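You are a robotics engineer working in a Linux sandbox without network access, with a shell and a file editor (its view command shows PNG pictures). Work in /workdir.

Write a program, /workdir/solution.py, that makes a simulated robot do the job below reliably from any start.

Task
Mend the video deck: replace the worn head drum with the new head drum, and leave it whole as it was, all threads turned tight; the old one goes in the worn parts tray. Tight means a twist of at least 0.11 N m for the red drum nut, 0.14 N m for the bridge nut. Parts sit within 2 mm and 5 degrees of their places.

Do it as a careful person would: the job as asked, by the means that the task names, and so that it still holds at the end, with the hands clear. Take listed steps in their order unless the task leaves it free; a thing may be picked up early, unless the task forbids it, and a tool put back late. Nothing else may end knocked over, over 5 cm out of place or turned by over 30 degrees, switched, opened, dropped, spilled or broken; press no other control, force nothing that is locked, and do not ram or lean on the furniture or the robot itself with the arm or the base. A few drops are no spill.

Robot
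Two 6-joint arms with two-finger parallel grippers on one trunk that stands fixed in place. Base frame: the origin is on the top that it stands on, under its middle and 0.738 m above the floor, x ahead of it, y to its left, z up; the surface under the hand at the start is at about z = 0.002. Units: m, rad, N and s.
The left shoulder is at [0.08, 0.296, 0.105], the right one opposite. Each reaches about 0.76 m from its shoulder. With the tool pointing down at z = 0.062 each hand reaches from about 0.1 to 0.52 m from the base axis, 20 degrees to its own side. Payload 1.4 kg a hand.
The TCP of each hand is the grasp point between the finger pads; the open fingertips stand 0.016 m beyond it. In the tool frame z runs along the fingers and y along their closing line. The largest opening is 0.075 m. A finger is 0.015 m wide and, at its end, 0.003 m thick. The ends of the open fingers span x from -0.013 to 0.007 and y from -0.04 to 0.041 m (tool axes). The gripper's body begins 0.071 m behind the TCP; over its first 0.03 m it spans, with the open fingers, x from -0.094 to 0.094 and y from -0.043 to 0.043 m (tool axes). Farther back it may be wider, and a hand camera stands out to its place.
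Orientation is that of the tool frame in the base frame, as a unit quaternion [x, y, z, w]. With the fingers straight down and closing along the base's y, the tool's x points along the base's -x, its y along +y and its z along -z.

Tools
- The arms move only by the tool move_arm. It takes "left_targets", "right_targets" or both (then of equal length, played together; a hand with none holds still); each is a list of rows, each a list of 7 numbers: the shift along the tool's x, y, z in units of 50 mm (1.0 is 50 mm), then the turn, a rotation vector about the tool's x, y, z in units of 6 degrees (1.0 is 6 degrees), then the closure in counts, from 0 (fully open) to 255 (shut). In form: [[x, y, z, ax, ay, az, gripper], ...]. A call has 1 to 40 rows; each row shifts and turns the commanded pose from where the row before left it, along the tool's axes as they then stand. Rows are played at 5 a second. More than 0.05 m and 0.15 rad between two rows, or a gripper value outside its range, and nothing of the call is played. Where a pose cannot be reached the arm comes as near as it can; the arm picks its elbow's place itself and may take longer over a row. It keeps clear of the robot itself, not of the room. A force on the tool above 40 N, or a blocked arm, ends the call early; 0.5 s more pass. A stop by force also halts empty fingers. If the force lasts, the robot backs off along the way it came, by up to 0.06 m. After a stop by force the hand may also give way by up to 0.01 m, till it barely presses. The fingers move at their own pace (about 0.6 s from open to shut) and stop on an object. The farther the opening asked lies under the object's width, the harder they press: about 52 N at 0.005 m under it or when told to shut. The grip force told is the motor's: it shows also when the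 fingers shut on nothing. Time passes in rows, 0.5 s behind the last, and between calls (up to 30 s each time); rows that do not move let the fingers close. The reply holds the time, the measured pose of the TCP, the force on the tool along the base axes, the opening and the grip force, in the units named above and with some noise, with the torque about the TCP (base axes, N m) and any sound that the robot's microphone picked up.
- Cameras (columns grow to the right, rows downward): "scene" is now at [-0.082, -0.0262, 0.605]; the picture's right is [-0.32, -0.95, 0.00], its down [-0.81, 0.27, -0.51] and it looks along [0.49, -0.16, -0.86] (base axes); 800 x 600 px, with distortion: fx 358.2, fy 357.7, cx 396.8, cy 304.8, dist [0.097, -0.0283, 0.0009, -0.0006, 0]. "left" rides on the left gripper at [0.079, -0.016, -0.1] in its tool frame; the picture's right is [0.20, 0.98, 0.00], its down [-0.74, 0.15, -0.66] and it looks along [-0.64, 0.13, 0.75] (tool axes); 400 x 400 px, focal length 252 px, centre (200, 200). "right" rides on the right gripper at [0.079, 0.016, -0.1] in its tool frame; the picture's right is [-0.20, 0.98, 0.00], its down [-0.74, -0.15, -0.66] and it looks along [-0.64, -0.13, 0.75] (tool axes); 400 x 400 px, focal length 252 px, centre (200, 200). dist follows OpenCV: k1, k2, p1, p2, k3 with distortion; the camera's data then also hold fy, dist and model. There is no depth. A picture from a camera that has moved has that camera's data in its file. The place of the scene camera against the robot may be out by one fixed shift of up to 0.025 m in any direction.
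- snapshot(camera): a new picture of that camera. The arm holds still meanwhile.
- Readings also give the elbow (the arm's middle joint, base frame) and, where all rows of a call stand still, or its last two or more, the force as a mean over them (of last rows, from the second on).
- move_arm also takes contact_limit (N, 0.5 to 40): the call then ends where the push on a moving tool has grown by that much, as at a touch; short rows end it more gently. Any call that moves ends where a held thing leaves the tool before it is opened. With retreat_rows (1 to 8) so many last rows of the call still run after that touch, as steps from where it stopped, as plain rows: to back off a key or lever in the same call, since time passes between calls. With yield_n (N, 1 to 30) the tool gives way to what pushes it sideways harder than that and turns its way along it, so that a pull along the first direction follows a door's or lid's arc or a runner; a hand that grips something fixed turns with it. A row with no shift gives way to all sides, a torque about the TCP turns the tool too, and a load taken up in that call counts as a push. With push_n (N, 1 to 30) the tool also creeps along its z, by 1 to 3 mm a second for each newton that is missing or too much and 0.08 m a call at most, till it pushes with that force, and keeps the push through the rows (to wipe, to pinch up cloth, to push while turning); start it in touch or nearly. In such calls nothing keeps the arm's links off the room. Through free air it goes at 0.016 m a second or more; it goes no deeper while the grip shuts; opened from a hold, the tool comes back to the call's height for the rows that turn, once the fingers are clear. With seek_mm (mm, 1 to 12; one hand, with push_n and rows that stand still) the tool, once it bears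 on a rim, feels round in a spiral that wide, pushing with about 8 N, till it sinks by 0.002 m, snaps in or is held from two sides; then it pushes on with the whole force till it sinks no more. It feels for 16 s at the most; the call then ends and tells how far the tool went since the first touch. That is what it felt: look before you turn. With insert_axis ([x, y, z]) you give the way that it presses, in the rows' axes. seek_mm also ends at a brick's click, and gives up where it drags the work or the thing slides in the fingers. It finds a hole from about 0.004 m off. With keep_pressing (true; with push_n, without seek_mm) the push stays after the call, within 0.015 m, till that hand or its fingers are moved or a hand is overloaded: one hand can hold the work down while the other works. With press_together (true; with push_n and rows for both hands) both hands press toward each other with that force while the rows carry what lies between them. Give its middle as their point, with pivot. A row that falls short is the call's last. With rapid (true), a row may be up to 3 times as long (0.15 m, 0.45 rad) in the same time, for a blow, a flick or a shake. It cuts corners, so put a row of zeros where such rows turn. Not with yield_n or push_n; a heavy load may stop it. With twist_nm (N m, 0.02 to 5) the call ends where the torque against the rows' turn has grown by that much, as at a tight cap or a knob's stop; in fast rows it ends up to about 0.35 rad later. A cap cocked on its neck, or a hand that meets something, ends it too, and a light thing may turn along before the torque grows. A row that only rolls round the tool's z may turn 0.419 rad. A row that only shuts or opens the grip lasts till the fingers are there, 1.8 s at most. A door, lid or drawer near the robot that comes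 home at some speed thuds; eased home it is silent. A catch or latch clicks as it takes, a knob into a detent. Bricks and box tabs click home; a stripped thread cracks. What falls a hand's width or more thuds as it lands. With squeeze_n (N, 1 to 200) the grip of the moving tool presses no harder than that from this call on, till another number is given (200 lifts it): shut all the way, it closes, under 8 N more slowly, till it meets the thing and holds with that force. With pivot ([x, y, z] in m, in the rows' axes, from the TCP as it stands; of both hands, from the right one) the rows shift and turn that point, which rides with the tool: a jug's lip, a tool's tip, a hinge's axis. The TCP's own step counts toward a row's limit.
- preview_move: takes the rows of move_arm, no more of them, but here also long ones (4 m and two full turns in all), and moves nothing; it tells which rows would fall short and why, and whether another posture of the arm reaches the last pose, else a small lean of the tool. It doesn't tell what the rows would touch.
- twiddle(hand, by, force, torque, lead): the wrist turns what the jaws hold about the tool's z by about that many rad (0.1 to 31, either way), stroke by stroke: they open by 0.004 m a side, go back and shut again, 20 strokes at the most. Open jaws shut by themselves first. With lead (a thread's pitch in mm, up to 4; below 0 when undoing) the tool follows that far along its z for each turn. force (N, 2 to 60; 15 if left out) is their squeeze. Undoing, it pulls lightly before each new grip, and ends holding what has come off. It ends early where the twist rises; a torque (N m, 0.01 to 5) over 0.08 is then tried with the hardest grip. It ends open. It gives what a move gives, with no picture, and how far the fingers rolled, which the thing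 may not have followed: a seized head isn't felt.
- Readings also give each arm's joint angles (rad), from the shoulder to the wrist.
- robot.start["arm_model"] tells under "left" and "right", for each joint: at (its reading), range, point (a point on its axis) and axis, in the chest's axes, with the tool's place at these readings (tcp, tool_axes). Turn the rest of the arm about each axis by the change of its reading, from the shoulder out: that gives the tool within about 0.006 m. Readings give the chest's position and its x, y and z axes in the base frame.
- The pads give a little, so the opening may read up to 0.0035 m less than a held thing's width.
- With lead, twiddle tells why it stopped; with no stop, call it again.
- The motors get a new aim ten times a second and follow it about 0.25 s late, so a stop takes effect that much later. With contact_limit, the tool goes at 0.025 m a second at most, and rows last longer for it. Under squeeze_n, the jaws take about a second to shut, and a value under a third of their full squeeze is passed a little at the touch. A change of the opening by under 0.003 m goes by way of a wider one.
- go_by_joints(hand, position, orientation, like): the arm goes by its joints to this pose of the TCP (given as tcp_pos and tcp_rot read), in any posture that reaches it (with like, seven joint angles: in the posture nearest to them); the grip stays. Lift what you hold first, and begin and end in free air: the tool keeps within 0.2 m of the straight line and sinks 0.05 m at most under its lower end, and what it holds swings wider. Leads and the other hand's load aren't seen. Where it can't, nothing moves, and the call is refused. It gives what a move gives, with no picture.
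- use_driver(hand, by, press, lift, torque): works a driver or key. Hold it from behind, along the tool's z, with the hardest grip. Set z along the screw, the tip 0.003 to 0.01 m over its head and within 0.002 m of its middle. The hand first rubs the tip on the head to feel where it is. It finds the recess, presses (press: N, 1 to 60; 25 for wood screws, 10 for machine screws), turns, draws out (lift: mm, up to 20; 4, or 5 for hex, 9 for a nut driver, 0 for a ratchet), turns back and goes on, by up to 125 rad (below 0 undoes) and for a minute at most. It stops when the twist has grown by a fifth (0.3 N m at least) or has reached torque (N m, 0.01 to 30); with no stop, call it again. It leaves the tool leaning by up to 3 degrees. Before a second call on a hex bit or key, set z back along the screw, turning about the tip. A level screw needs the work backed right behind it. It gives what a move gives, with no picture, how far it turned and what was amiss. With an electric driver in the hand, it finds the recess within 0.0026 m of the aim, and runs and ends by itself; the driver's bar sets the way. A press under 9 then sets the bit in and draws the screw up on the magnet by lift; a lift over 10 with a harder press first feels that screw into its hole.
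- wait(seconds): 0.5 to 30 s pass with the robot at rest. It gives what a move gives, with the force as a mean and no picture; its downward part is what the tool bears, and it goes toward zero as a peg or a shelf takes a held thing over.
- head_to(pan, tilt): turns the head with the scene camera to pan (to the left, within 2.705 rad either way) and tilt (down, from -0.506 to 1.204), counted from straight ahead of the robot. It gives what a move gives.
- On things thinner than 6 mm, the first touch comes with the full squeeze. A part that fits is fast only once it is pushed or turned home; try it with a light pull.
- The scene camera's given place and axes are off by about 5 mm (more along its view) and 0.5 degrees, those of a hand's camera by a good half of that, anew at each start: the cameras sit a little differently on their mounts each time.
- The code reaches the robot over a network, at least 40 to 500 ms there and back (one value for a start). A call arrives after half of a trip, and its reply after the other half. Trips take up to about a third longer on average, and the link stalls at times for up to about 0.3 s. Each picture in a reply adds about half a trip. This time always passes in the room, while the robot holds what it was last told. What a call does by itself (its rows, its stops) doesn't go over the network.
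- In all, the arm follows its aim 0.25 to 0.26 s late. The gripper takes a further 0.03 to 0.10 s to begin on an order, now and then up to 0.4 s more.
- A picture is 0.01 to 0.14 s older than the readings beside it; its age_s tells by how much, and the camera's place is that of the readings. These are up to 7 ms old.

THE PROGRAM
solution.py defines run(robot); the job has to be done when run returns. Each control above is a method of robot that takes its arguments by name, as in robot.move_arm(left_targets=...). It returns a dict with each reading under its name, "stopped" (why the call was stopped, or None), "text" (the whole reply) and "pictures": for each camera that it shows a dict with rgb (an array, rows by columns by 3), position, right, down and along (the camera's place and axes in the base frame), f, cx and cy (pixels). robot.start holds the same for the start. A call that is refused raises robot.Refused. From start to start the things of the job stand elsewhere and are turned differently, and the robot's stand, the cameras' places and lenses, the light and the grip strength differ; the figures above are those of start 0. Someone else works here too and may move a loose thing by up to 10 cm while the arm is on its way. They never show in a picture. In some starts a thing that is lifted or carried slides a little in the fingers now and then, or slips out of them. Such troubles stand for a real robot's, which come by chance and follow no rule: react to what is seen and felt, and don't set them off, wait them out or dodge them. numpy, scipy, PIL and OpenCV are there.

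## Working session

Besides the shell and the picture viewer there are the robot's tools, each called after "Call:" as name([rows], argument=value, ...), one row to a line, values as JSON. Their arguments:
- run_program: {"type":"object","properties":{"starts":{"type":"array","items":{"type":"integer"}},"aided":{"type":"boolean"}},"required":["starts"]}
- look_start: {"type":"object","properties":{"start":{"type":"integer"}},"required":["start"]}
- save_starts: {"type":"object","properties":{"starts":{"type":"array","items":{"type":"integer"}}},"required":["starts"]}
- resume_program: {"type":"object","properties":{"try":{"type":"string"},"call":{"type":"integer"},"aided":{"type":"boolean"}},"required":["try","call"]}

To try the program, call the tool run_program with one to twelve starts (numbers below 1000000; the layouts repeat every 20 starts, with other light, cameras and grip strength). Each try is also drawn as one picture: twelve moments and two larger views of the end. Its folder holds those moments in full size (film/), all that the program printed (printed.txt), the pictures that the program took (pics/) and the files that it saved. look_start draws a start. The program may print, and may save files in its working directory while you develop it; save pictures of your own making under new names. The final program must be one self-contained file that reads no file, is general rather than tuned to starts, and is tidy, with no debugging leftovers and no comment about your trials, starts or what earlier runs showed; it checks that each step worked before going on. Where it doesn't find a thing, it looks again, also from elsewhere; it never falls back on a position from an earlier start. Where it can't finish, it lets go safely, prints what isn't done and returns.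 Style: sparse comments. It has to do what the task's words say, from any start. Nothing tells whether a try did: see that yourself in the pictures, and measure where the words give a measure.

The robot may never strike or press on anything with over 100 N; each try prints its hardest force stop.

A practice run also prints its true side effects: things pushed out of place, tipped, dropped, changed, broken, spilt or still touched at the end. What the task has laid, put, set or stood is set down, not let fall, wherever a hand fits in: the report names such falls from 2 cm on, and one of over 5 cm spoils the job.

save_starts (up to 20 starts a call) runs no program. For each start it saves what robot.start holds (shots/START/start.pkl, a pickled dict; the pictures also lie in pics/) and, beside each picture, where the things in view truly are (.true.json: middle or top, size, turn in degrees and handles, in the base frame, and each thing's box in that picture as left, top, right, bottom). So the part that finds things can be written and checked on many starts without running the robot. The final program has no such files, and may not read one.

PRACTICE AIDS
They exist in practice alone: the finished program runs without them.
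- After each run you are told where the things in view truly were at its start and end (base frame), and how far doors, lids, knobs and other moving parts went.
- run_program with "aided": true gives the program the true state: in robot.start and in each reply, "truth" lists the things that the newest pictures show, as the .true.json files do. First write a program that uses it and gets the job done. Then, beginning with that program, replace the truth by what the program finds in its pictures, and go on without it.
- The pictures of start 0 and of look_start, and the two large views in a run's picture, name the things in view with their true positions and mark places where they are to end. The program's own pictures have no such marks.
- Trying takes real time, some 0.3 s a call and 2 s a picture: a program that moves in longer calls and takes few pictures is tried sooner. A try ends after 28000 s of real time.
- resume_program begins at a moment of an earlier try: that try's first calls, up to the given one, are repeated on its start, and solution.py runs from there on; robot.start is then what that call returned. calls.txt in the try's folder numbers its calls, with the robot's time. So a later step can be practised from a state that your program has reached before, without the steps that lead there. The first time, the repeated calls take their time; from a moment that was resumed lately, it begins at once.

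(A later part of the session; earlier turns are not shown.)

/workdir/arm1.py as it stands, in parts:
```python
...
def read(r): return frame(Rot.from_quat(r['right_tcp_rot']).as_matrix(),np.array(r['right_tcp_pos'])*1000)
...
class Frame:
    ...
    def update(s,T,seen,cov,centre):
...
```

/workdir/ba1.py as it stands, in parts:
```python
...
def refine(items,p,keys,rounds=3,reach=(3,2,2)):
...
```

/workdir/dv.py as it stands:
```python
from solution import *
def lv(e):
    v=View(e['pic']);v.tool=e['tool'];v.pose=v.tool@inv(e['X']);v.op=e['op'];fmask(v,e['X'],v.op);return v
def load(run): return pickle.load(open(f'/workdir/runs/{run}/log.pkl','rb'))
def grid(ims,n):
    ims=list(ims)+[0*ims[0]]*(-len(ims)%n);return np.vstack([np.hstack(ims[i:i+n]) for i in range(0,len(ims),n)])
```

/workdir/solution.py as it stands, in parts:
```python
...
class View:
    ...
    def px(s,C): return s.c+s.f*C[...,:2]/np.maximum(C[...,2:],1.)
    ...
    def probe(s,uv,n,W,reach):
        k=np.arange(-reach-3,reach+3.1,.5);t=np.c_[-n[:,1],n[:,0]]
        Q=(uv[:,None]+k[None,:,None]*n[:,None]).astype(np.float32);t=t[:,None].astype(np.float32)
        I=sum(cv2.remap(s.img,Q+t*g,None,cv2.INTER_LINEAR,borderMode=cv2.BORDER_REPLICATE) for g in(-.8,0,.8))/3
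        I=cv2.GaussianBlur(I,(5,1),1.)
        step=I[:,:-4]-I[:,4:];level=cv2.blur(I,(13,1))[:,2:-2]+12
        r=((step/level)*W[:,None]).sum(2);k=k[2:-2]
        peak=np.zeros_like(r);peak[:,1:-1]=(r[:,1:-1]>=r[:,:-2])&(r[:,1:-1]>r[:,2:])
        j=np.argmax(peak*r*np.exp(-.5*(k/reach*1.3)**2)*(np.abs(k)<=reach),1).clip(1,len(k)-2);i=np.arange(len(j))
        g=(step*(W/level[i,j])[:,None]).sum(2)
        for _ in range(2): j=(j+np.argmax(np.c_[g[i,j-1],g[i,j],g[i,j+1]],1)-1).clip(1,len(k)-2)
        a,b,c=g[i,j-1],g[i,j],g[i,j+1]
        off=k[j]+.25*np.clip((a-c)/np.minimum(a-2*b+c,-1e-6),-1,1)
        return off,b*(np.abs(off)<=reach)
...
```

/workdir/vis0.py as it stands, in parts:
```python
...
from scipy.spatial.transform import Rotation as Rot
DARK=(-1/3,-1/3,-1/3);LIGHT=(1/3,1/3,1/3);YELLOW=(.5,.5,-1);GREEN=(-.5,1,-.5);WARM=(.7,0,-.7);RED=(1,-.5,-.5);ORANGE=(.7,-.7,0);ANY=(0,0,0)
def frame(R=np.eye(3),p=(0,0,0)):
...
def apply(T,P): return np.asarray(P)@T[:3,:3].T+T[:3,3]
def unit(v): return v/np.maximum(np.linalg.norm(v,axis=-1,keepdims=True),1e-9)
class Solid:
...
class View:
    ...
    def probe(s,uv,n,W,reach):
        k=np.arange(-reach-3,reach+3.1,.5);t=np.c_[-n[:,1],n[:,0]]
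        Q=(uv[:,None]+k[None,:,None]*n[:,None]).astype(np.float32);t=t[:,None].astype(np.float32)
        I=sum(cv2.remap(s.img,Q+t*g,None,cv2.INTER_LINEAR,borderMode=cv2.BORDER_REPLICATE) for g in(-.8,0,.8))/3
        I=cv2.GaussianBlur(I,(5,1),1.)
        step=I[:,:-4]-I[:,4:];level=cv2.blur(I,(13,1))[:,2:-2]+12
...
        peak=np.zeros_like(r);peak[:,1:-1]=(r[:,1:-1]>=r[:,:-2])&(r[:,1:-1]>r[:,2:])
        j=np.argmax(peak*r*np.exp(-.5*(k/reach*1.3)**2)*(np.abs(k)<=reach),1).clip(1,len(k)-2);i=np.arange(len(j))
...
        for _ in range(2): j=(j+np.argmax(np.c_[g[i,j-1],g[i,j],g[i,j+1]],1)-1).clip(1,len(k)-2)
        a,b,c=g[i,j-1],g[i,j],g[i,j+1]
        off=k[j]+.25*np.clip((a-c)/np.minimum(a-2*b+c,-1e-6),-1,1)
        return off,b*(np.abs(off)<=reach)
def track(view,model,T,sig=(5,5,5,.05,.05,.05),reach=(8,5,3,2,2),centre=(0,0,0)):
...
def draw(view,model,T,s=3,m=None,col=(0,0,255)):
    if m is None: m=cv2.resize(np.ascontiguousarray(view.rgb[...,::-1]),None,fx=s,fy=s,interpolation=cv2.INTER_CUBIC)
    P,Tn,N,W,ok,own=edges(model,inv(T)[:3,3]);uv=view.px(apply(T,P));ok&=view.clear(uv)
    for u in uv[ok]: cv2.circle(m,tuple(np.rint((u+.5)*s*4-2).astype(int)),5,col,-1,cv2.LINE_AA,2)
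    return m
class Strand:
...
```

View /workdir/v/a.png

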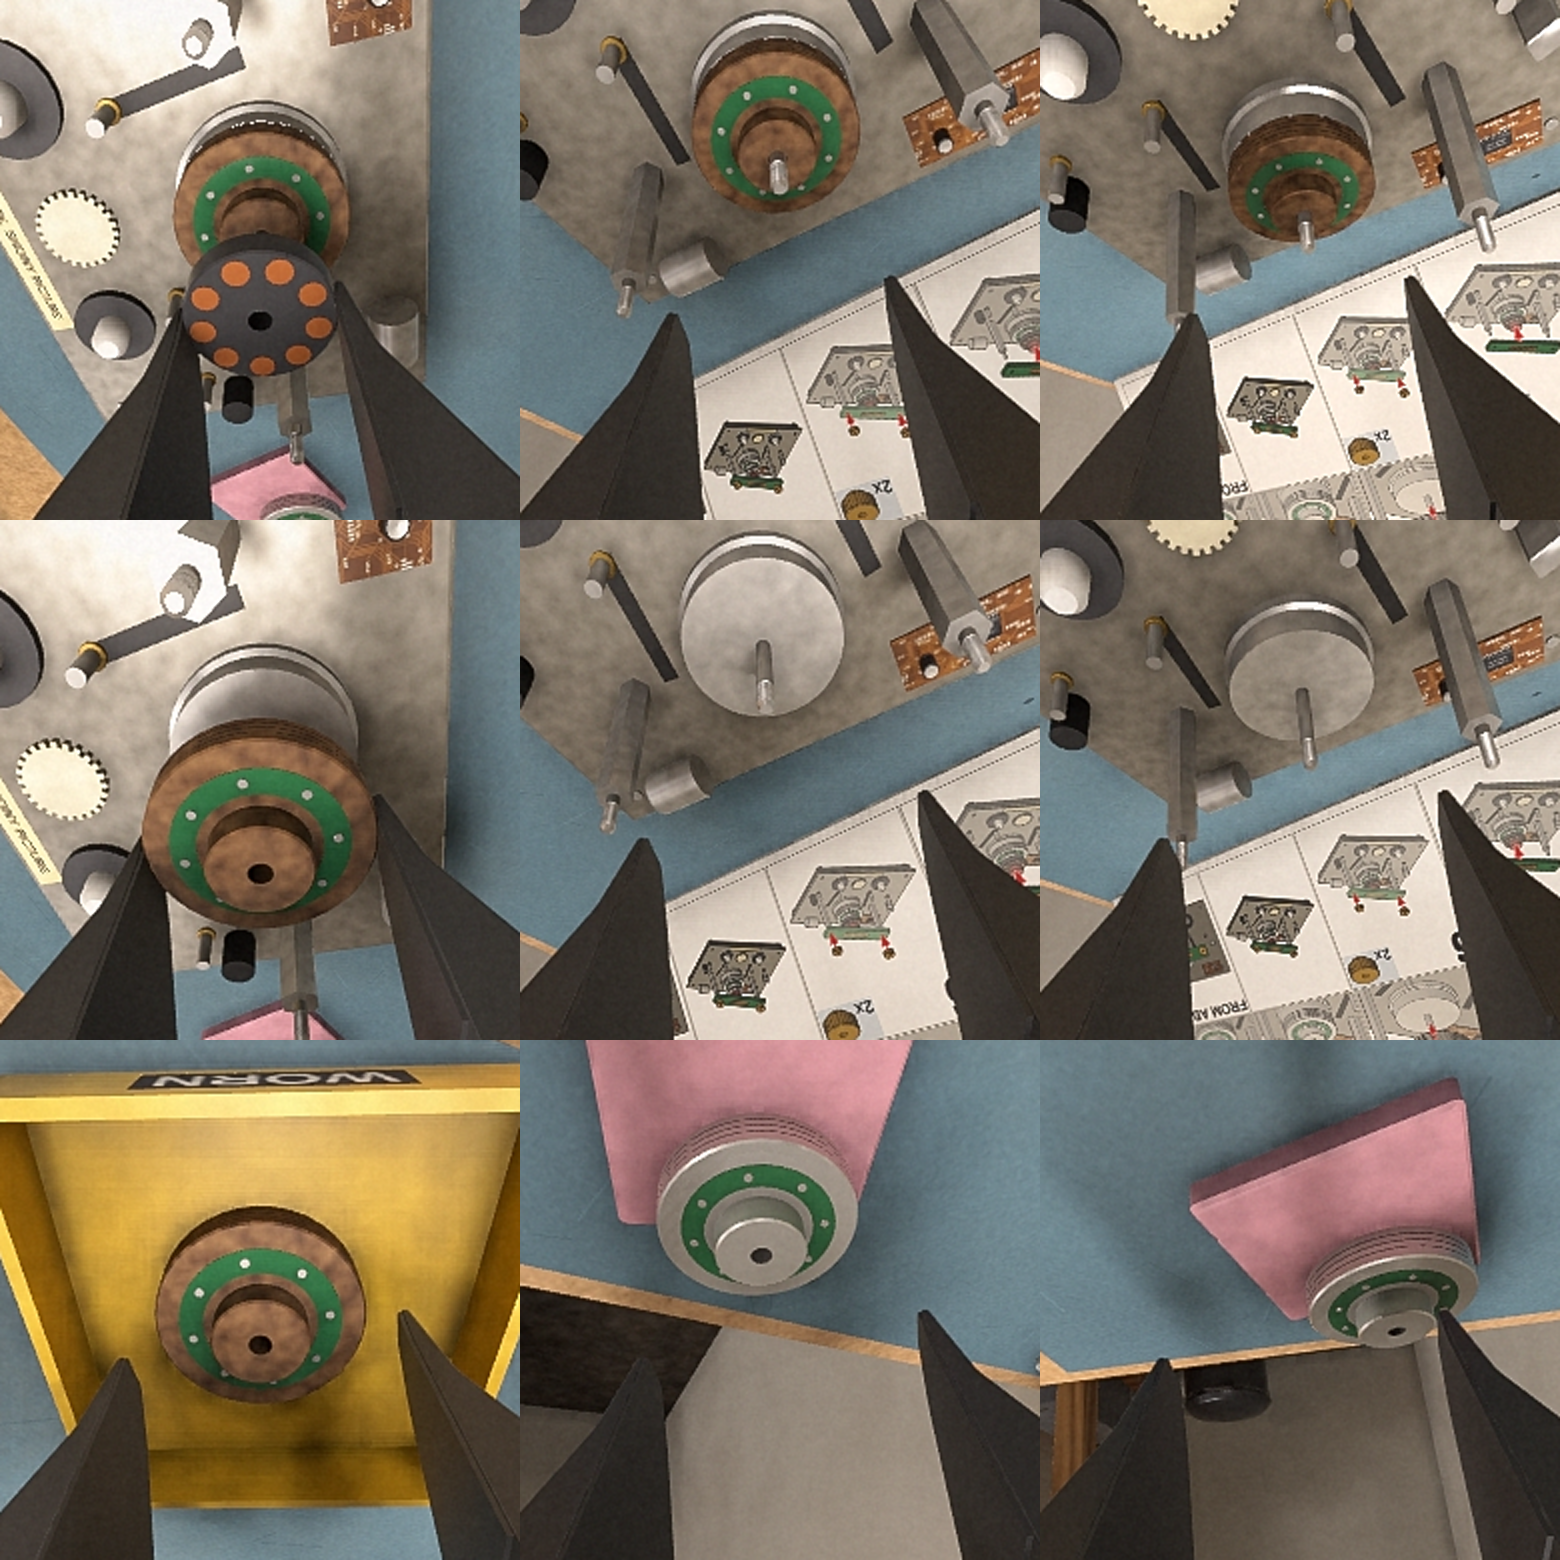

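```bash
cd /workdir; python3 - <<'E'
s=open('vis0.py').read()
s=s.replace("r=((step/level)*W[:,None]).sum(2);k=k[2:-2]","plain=~W.any(1);r=np.where(plain[:,None],.6*np.linalg.norm(step/level,axis=2),((step/level)*W[:,None]).sum(2));k=k[2:-2]")
s=s.replace("        g=(step*(W/level[i,j])[:,None]).sum(2)\n","        W=np.where(plain[:,None],.6*unit((step/level)[i,j]),W);g=(step*(W/level[i,j])[:,None]).sum(2)\n")
s=s.replace("ORANGE=(.7,-.7,0)","ORANGE=(.7,-.7,0);ANY=(0,0,0)")
open('vis0.py','w').write(s)
E
cat > m1.py <<'E'
from vis0 import *
import json
P1=json.load(open('p0.json'))
P1.update(lr=31,lz1=44,dr=31,dz=12,g0=14,g1=22,gz=12.2,hubr=13,dh=3.3,ror=21,roh=3.3,roz=0,rr2=12,rh=3.1,rz0=3.5,bh=3.5,gx=0,gy=-56,gr=12.5,gzz=27,ux=-75,uy=72,nz0=3.75,bz0=2.7,bz1=11.6,tz=12,bx=0,by=0,hub=7,hubz=44)
def S(*a,**k): return Solid(*a,**k)
def move(M,x,y,z):
    import copy;out=[copy.copy(s) for s in M]
    for s in out: s.x+=x;s.y+=y;s.z0+=z;s.z1+=z
    return out
def mdeck(p):
    g=lambda *k:[p[i] for i in k]
    M=[S(0,0,p['pz']-1,p['pz'],p['pa'],p['pb'],WARM,use='t',n=(30,22)),S(0,p['ly'],p['lz'],p['lz'],p['la'],p['lb'],YELLOW,n=(24,2)),
       S(p['ox'],p['oy'],24,p['oz'],p['orr'],None,DARK,n=(20,0)),S(p['qx'],p['qy'],24,p['qz'],p['qa'],p['qb'],WARM,n=(12,6)),
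       S(0,25,24,44,33),S(0,25,44,84,3),S(-100,12,24,40,6,6),S(95,68,24,44,14,12)]
    for k in(-1,1):
        M+=[S(k*p['rx'],p['ry'],24,p['rz'],p['rr'],None,DARK,n=(36,0)),S(k*p['rx'],p['ry'],27,44,8),
            S(k*p['sx'],p['sy'],p['sz'],p['sz'],p['sa'],p['sb'],DARK,yaw=k*p['syaw'],n=(12,2)),S(k*64,25,24,91,7.5),S(k*64,25,91,111,2.5)]
        M+=[S(k*p['scx'],j*p['scy'],24,p['scz'],p['scr'],None,LIGHT,n=(8,0)) for j in(-1,1)]
    for x,y in((p['ax'],p['ay']),(-p['ax'],p['ay']),g('cx','cy'),g('dx','dy')):
        M+=[S(x,y,24,p['bz'],p['br'],None,YELLOW,n=(12,0)),S(x,y,27,45,2.5)]
    return M
def mbridge(p): return [S(0,0,p['bz0'],p['bz1'],p['ba'],p['bb'],GREEN,n=(30,7)),S(0,0,p['tz'],p['tz'],p['ta'],p['tb'],ORANGE,n=(15,2))]
def mbridgeh(p): return mbridge(p)+[S(k*64,0,p['bz1'],p['bz1'],p['bh'],None,DARK,n=(12,0)) for k in(-1,1)]
def mnut(p): return [S(0,0,p['nz0'],14,p['nr'],None,WARM,n=(32,0)),S(0,0,14,14,p['nh'],None,DARK,n=(12,0))]
def mred(p): return [S(0,0,p['rz0'],14,p['rr2'],None,RED,n=(32,0)),S(0,0,14,14,p['rh'],None,DARK,n=(12,0))]
def mrotor(p): return [S(0,0,p['roz'],10,p['ror'],None,ANY,n=(48,0)),S(0,0,10,10,p['roh'],None,DARK,n=(16,0))]
def mdrum(p): return [S(0,0,0,p['dz'],p['dr'],None,ANY,n=(48,0),use='ts'),S(0,0,p['gz'],p['gz'],p['g1'],None,GREEN,n=(48,0)),S(0,0,p['gz'],p['gz'],p['g0'],None,(.5,-1,.5),n=(32,0)),S(0,0,p['dz'],22,p['hubr'],None,ANY,use='t',n=(32,0),face=ANY),S(0,0,22,22,p['dh'],None,DARK,n=(16,0))]
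def blind(M):
    import copy;out=[copy.copy(s) for s in M]
    for s in out: s.tint=None
    return out
def stack(p,n,nuts=()):
    M=mdeck(p)
    if n>0: M+=move(mdrum(p)[:4 if n==1 else 2],0,25,44)
    if n>1: M+=blind(move(mrotor(p),0,25,66))
    if n>2: M+=move(mred(p),0,25,76)
    if n>3: M+=move(mbridge(p),0,25,91)
    for x in nuts: M+=move(mnut(p),x,25,103)
    return M
E
cat > ba3.py <<'E'
from dv import *
from m1 import *
from ba1 import refine
items=[]
def add(v,mk,C,sig=(5,5,5,.05,.05,.05)): items.append([v,mk,C,sig])
out=pickle.load(open('k1.pkl','rb'))
for st,(D,res,start) in out.items():
    for r in res:
        if r['q']['share']>.6 and r['q']['n']>250: add(lv(r['e']),lambda p:stack(p,4,(-64,64)),r['C'])
n0=len(items)
for run in('013_start0','014_start0'):
    for e in load(run):
        n={'s':(4,(-64,64)),'nonuts':(4,()),'nobridge':(3,()),'nored':(2,()),'rotor':(2,()),'norotor':(1,()),'drum':(1,()),'nodrum':(0,())}.get(e['tag'])
        if n: add(lv(e),lambda p,n=n:stack(p,*n),e['C'])
p=dict(P1)
keys='pa pb pz rx ry rr rz ly la lb lz ax ay cx cy dx dy br bz ox oy orr oz sx sy sa sb syaw qx qy qa qb qz scx scy scr scz ba bb bz0 bz1 ta tb tz nr nh nz0 dr dz g0 g1 gz hubr rr2 rh rz0 sz'.split()
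p=refine(items,p,keys,3,(3,2,2));p=refine(items,p,keys,2,(2,2))
print({k:round(float(p[k]),2) for k in keys});json.dump(p,open('p1.json','w'))
acc={}
for v,mk,T,_ in items:
    T,q=track(v,mk(p),T,reach=(2,2))
    for k in np.unique(q['own']): acc.setdefault(k if k<33 else -1,[]).append((np.median(q['r'][q['own']==k]),np.mean(np.abs(q['r'][q['own']==k])<.6)))
for k,x in acc.items(): print(k,np.mean(x,0),np.std(x,0)[0].round(2))
ims=[draw(items[i][0],items[i][1](p),items[i][2])[:800] for i in(-5,-7)]
cv2.imwrite('v/a.png',np.vstack(ims))
E
time python3 ba3.py
```

```text
Traceback (most recent call last):
  File "/workdir/ba3.py", line 14, in <module>
    if n: add(lv(e),lambda p,n=n:stack(p,*n),e['C'])
                                             ~^^^^^
KeyError: 'C'

real	0m1.040s
user	0m0.762s
sys	0m0.341s
```

View /workdir/v/a.png

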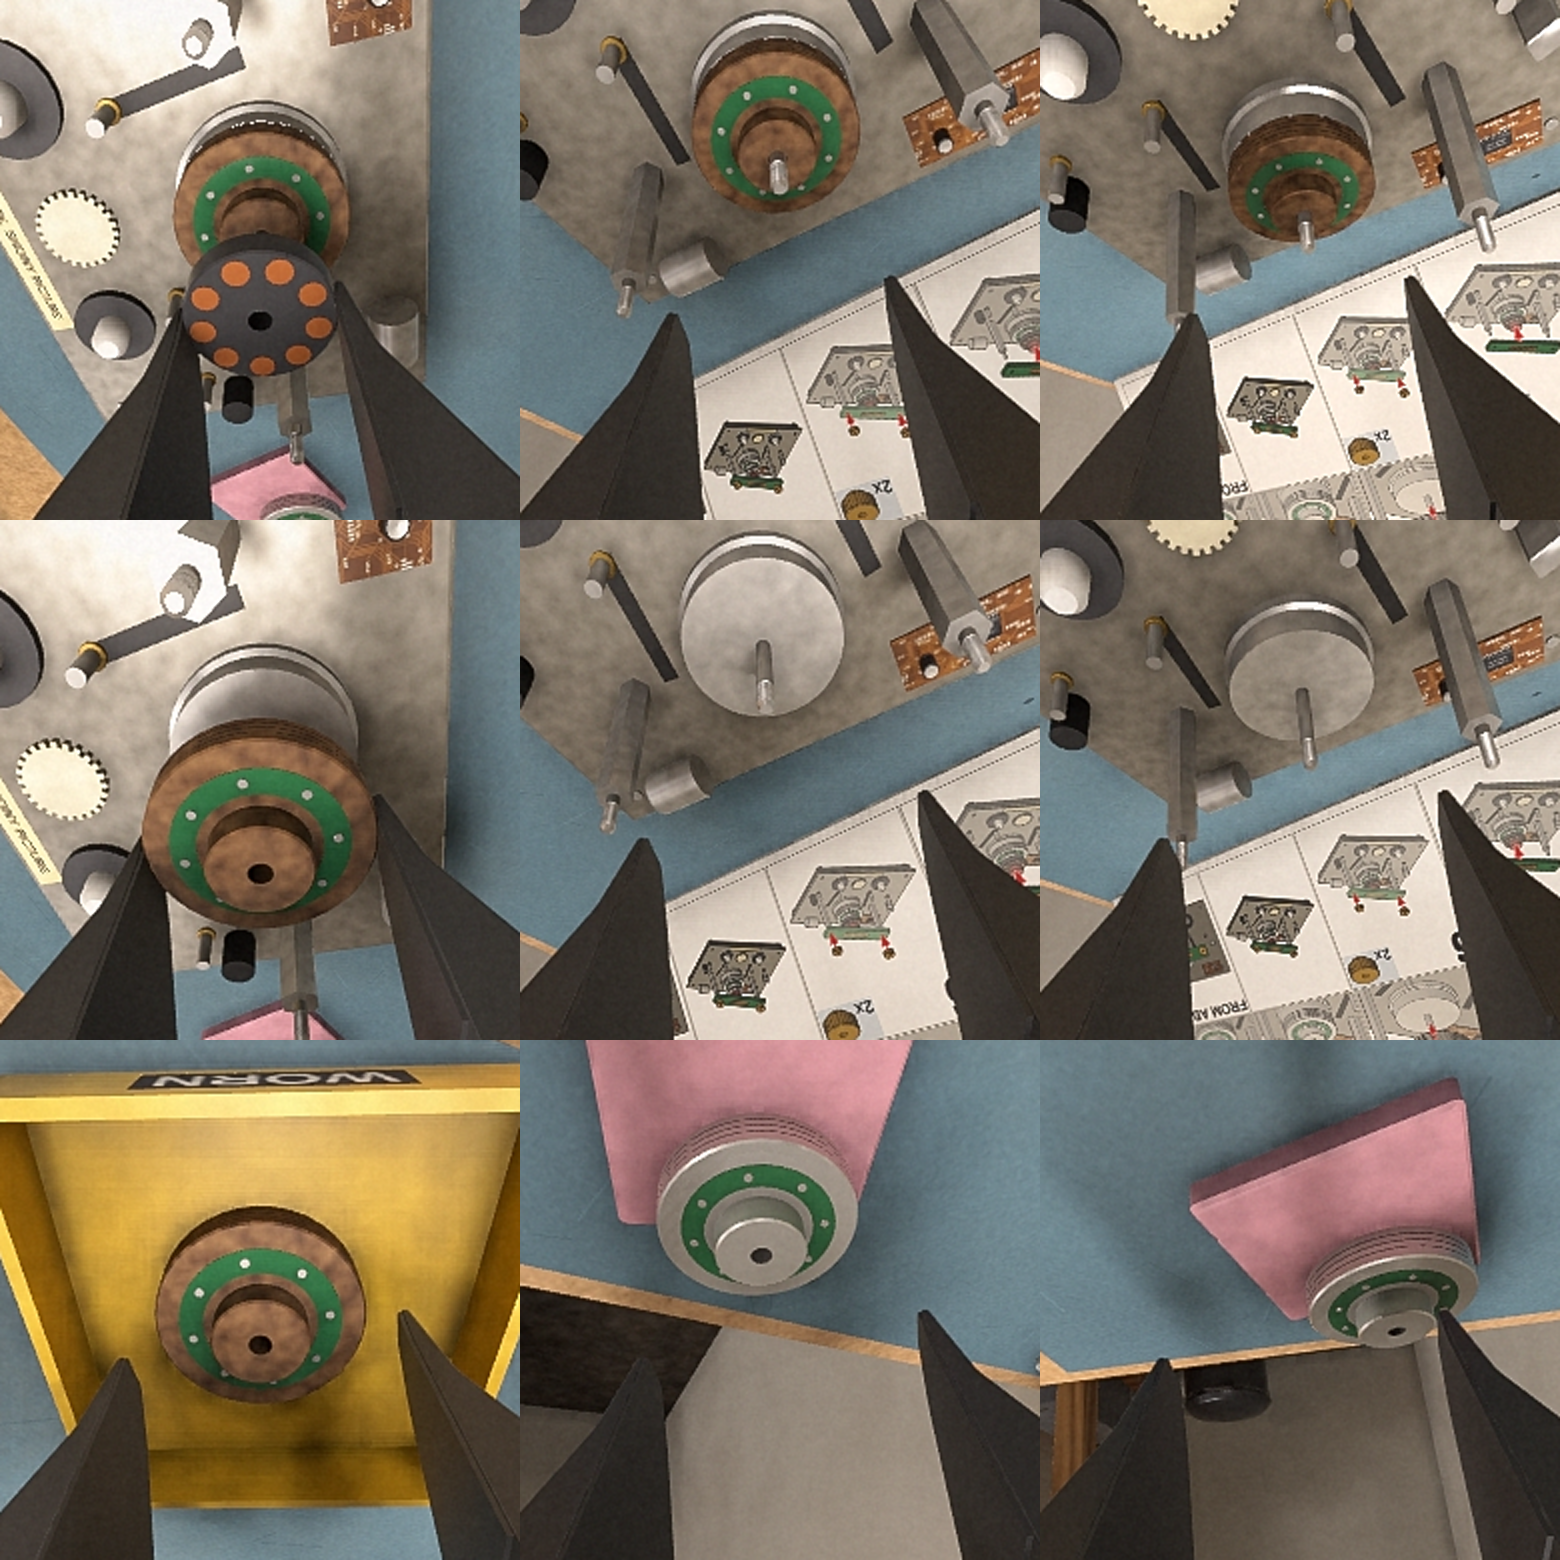

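```bash
cd /workdir; sed -i "s/if n: add/if n and 'C' in e: add/" ba3.py; time python3 ba3.py
```

```text
{'pa': 121.81, 'pb': 91.43, 'pz': 22.36, 'rx': 50.6, 'ry': -56.77, 'rr': 19.08, 'rz': 29.09, 'ly': -83.18, 'la': 48.41, 'lb': 5.86, 'lz': 23.97, 'ax': 40.75, 'ay': -21.95, 'cx': -89.16, 'cy': -8.12, 'dx': 93.89, 'dy': -22.19, 'br': 4.47, 'bz': 28.15, 'ox': 103.35, 'oy': -8.07, 'orr': 7.91, 'oz': 43.74, 'sx': 43.62, 'sy': 2.9, 'sa': 25.23, 'sb': 3.44, 'syaw': 81.99, 'qx': -74.93, 'qy': 72.9, 'qa': 26.32, 'qb': 11.3, 'qz': 25.72, 'scx': 105.71, 'scy': 75.18, 'scr': 2.05, 'scz': 25.83, 'ba': 77.29, 'bb': 15.11, 'bz0': 2.69, 'bz1': 11.41, 'ta': 30.28, 'tb': 4.22, 'tz': 11.88, 'nr': 10.84, 'nh': 2.54, 'nz0': 3.48, 'dr': 30.52, 'dz': 11.52, 'g0': 13.52, 'g1': 24.15, 'gz': 11.13, 'hubr': 12.52, 'rr2': 11.85, 'rh': 3.12, 'rz0': 3.71, 'sz': 24.06}
0 [-0.02  0.91] 0.1
1 [0.33 0.3 ] 0.8
2 [-0.02  0.98] 0.18
3 [-0.31  0.61] 0.79
8 [0.04 0.99] 0.09
10 [0.   0.99] 0.11
14 [0.04 0.83] 0.16
15 [-0.03  0.98] 0.12
17 [-0.02  1.  ] 0.1
20 [-0.03  0.89] 0.18
22 [0.21 0.63] 0.27
24 [0.22 0.59] 0.34
26 [-0.03  0.77] 0.16
28 [0.02 0.77] 0.37
30 [-3.5  0. ] 0.0
31 [0.05 0.92] 0.15
-1 [-0.09  0.73] 0.56
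13 [0.1  0.73] 0.18
32 [-2.46  0.07] 0.45
real	1m38.097s
user	2m14.490s
sys	0m0.280s
```

```bash
cd /workdir; cat > t4.py <<'E'
from dv import *
from m1 import *
p=json.load(open('p1.json'));out=pickle.load(open('k1.pkl','rb'));ims=[]
def crop(v,M,C,P,s=6,h=50):
    m=draw(v,M,C,s=s);u=(v.px(apply(C,P))*s).astype(int);m=cv2.copyMakeBorder(m,h*s,h*s,h*s,h*s,0);return m[u[1]:u[1]+2*h*s,u[0]:u[0]+2*h*s]
for st,i in((21,0),(8,4)):
    r=out[st][1][i];v=lv(r['e']);M=stack(p,4,(-64,64));C,q=track(v,M,r['C'],reach=(2,2))
    ims+=[crop(v,M,C,[0,-80,24],5),crop(v,M,C,[-75,72,24],5)]
L=load('014_start0')
for i in(11,14):
    e=L[i];v=lv(e);M=stack(p,1);C,q=track(v,M,e['C'],reach=(2,2));ims.append(crop(v,M,C,[0,25,55],5))
cv2.imwrite('v/a.png',grid(ims,3))
E
python3 t4.py && echo ok
```

```text
ok
```

View /workdir/v/a.png

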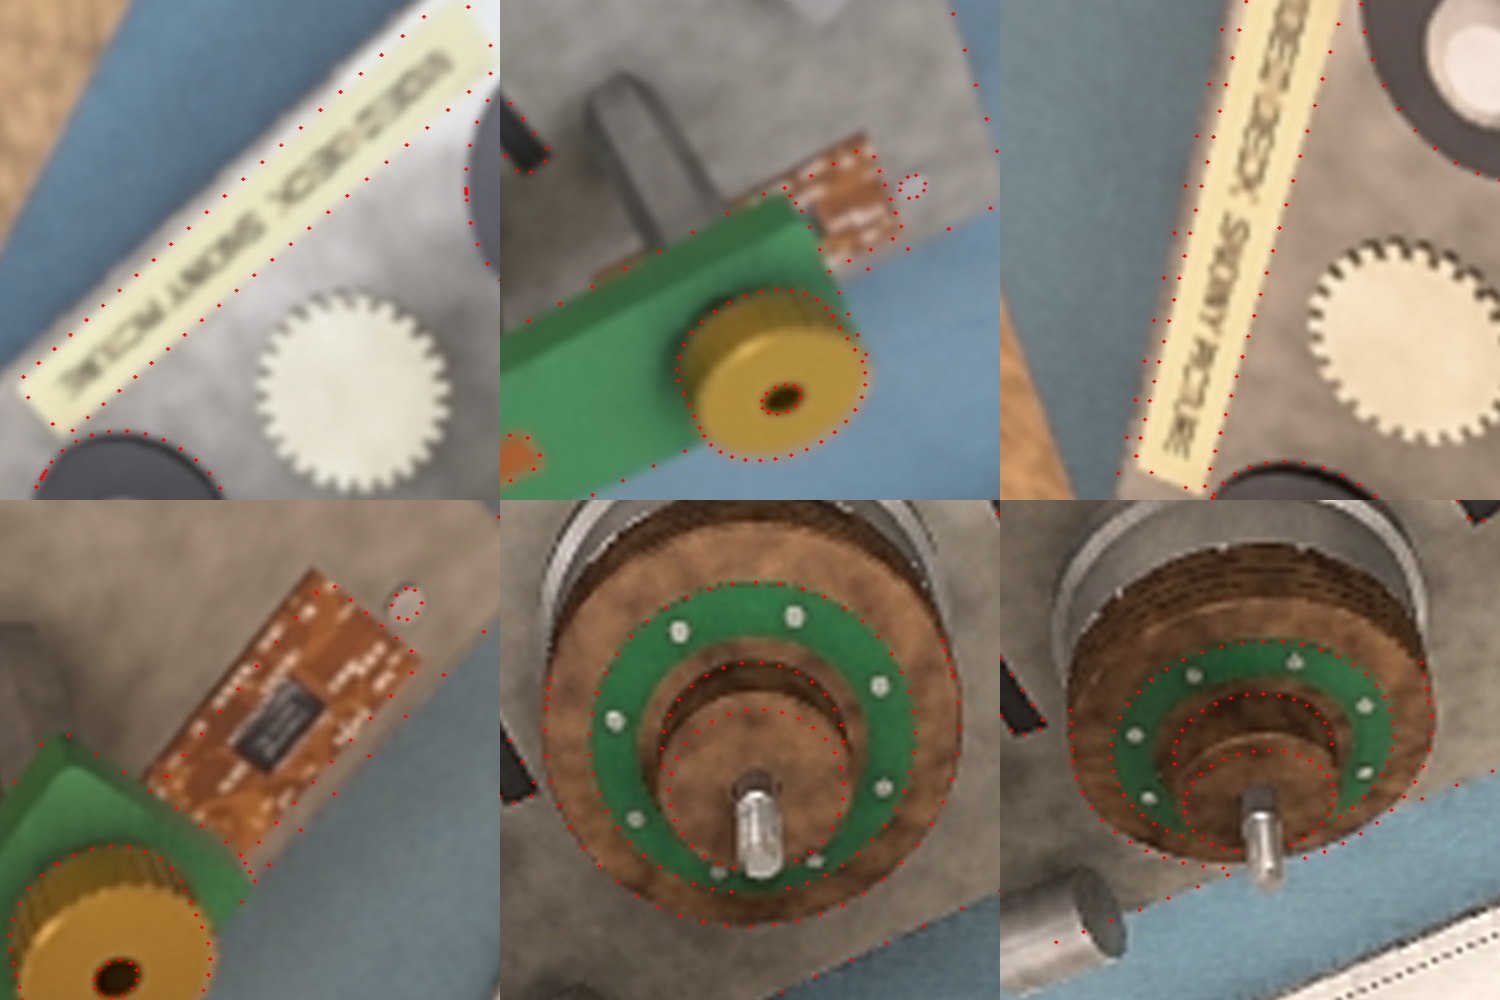

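```bash
cd /workdir; python3 - <<'E'
import json
s=open('m1.py').read()
s=s.replace("S(0,p['ly'],p['lz'],p['lz'],p['la'],p['lb'],YELLOW,n=(24,2))","Strand((-46,p['ly'],p['lz']),(46,p['ly'],p['lz']),(0,1,0),24,YELLOW)")
s=s.replace("S(0,0,p['dz'],22,p['hubr']","S(0,0,p['dz'],p['hubz'],p['hubr']").replace("S(0,0,22,22,p['dh']","S(0,0,p['hubz'],p['hubz'],p['dh']").replace("S(p['qx'],p['qy'],24,p['qz']","S(p['qx'],p['qy'],p['qz'],p['qz']")
s=s.replace(",24,",",22,").replace("(0,1,0),22","(0,1,0),24")
s=s.replace("def mdeck(p):\n    g=lambda *k:[p[i] for i in k]\n","def mdeck(p):\n    g=lambda *k:[p[i] for i in k]\n")
open('m1.py','w').write(s)
p=json.load(open('p1.json'));p.update(ly=-79,lz=22.5,qz=23.5,qy=72.5,qb=12,hubr=13.8,hubz=21,g0=16,sz=23);json.dump(p,open('p1.json','w'))
s=open('ba3.py').read()
s=s.replace("p=dict(P1)","p=json.load(open('p1.json'))").replace(" ly la lb lz"," ly lz").replace("hubr rr2","hubr hubz rr2").replace("if r['q']['share']>.6 and r['q']['n']>250","if r['q']['share']>.6 and r['q']['n']>250 and np.random.rand()<.7")
open('ba3.py','w').write(s)
E
export OMP_NUM_THREADS=1; time python3 ba3.py
```

```text
{'pa': 120.5, 'pb': 90.37, 'pz': 24.62, 'rx': 50.14, 'ry': -56.21, 'rr': 18.86, 'rz': 30.8, 'ly': -76.95, 'lz': 24.02, 'ax': 40.21, 'ay': -21.9, 'cx': -88.34, 'cy': -8.11, 'dx': 92.38, 'dy': -22.19, 'br': 4.52, 'bz': 29.75, 'ox': 102.49, 'oy': -7.97, 'orr': 7.81, 'oz': 45.48, 'sx': 43.25, 'sy': 2.8, 'sa': 25.19, 'sb': 3.42, 'syaw': 81.99, 'qx': -74.3, 'qy': 71.74, 'qa': 26.13, 'qb': 11.61, 'qz': 27.27, 'scx': 104.61, 'scy': 74.41, 'scr': 2.17, 'scz': 27.61, 'ba': 76.96, 'bb': 14.97, 'bz0': 3.11, 'bz1': 12.02, 'ta': 30.23, 'tb': 4.21, 'tz': 12.34, 'nr': 10.81, 'nh': 2.52, 'nz0': 3.82, 'dr': 29.62, 'dz': 10.62, 'g0': 16.95, 'g1': 24.04, 'gz': 12.16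, 'hubr': 12.9, 'hubz': 20.1, 'rr2': 11.77, 'rh': 3.16, 'rz0': 4.48, 'sz': 25.81}
0 [-0.    0.93] 0.05
1 [0.67 0.35] 0.68
2 [-0.13  0.68] 0.39
3 [-0.35  0.59] 0.81
8 [-0.01  0.8 ] 0.07
10 [-0.    0.99] 0.1
14 [-0.4   0.43] 0.96
15 [-0.03  0.72] 0.08
17 [-0.02  0.99] 0.1
20 [-0.06  0.5 ] 0.36
22 [-0.17  0.5 ] 0.43
24 [-0.06  0.54] 0.28
26 [-0.43  0.54] 0.31
28 [-0.48  0.51] 0.38
30 [-3.5  0. ] 0.0
31 [0.   0.95] 0.09
-1 [-0.08  0.8 ] 0.56
13 [-0.    0.42] 0.27
32 [0.   0.96] 0.04
real	1m20.423s
user	1m19.507s
sys	0m0.191s
```

```bash
cd /workdir; python3 - <<'E'
import json
s=open('m1.py').read()
s=s.replace("S(p['ox'],p['oy'],22,","S(p['ox'],p['oy'],p['oz0'],").replace("p['ry'],22,p['rz']","p['ry'],p['rzz'],p['rz']").replace("j*p['scy'],22,","j*p['scy'],p['scz']-1,").replace("S(x,y,22,p['bz']","S(x,y,p['bzz'],p['bz']")
s=s.replace("M+=move(mdrum(p)[:4 if n==1 else 2],0,25,44)","M+=blind(move(mdrum(p)[:1],0,25,44))+move(mdrum(p)[1:4 if n==1 else 2],0,25,44)")
open('m1.py','w').write(s)
p=json.load(open('p1.json'));p.update(oz0=24,rzz=26,bzz=24,dr=31,dz=12,ly=-77.5);json.dump(p,open('p1.json','w'))
s=open('ba3.py').read()
s=s.replace("hubr hubz","oz0 rzz bzz hubr hubz").replace(" dr dz "," ")
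s=s.replace("for k,x in acc.items(): print(k,np.mean(x,0),np.std(x,0)[0].round(2))","print(*[f'{k}:{np.mean(x,0)}{np.std(x,0)[0]:.2f}' for k,x in acc.items()]);print(np.array(acc[1])[:,0],np.array(acc[3])[:,0])")
open('ba3.py','w').write(s)
E
export OMP_NUM_THREADS=1; time python3 ba3.py
```

```text
{'pa': 120.01, 'pb': 90.0, 'pz': 25.48, 'rx': 49.99, 'ry': -56.0, 'rr': 18.89, 'rz': 31.2, 'ly': -76.31, 'lz': 25.54, 'ax': 39.95, 'ay': -21.92, 'cx': -88.03, 'cy': -8.02, 'dx': 92.03, 'dy': -22.13, 'br': 4.58, 'bz': 30.04, 'ox': 102.0, 'oy': -8.02, 'orr': 7.81, 'oz': 46.29, 'sx': 43.11, 'sy': 2.78, 'sa': 25.15, 'sb': 3.41, 'syaw': 82.01, 'qx': -74.05, 'qy': 71.49, 'qa': 26.04, 'qb': 11.54, 'qz': 28.0, 'scx': 104.03, 'scy': 74.01, 'scr': 2.34, 'scz': 28.47, 'ba': 76.88, 'bb': 14.96, 'bz0': 3.41, 'bz1': 12.27, 'ta': 30.21, 'tb': 4.2, 'tz': 12.6, 'nr': 10.88, 'nh': 2.55, 'nz0': 4.21, 'g0': 16.91, 'g1': 23.98, 'gz': 12.65, 'oz0': 26.78, 'rzz': 26.74, 'bzz': 28.42, 'hubr': 12.88, 'hubz': 20.08, 'rr2': 11.97, 'rh': 3.19, 'rz0': 5.12, 'sz': 26.5}
0:[-0.01  0.92]0.05 1:[0.6  0.35]0.75 2:[-0.03  0.98]0.13 3:[-0.3   0.59]0.74 10:[-0.    0.99]0.10 14:[0.03 0.95]0.13 15:[-0.01  0.99]0.07 17:[-0.02  1.  ]0.10 20:[-0.07  0.98]0.11 22:[0.14 0.92]0.14 24:[0.1  0.93]0.21 28:[-0.01  0.97]0.15 31:[0.01 0.96]0.09 -1:[-0.06  0.79]0.55 8:[-0.  1.]0.06 26:[-0.1  1. ]0.11 13:[0.01 0.99]0.11 32:[-0.    0.95]0.06
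[-0.21 -0.17  0.11  0.61  0.69 -0.02 -0.15  0.03  0.03 -0.01  0.02  0.94  0.98  0.87  0.19  0.87  1.08  0.94  0.85  1.47  1.59  0.06  0.87  1.01
  1.55  1.52  0.4   0.04  1.71  1.78  1.59  0.09  0.79 -0.07 -1.18  1.62  0.93  0.8   0.96  1.16  1.22 -1.2   0.91  0.79 -1.21] [-0.26 -0.09 -0.13 -0.07 -3.75 -3.75 -0.13 -0.04 -0.26 -0.37  0.04 -0.31 -0.65 -1.49 -0.11  0.04 -0.05 -0.38 -0.11 -0.11 -0.04 -0.12 -0.3  -0.23
 -0.3   0.59 -0.   -0.15 -1.39 -1.24 -0.08 -0.01  0.06 -0.1  -0.13 -0.37 -0.03 -0.57  0.15 -0.19  0.01 -0.15  0.05 -0.02 -0.1  -0.01 -0.04  0.02
 -0.11 -0.03 -0.07 -0.15 -0.02 -0.13  0.12 -0.02]
real	1m13.528s
user	1m12.603s
sys	0m0.160s
```

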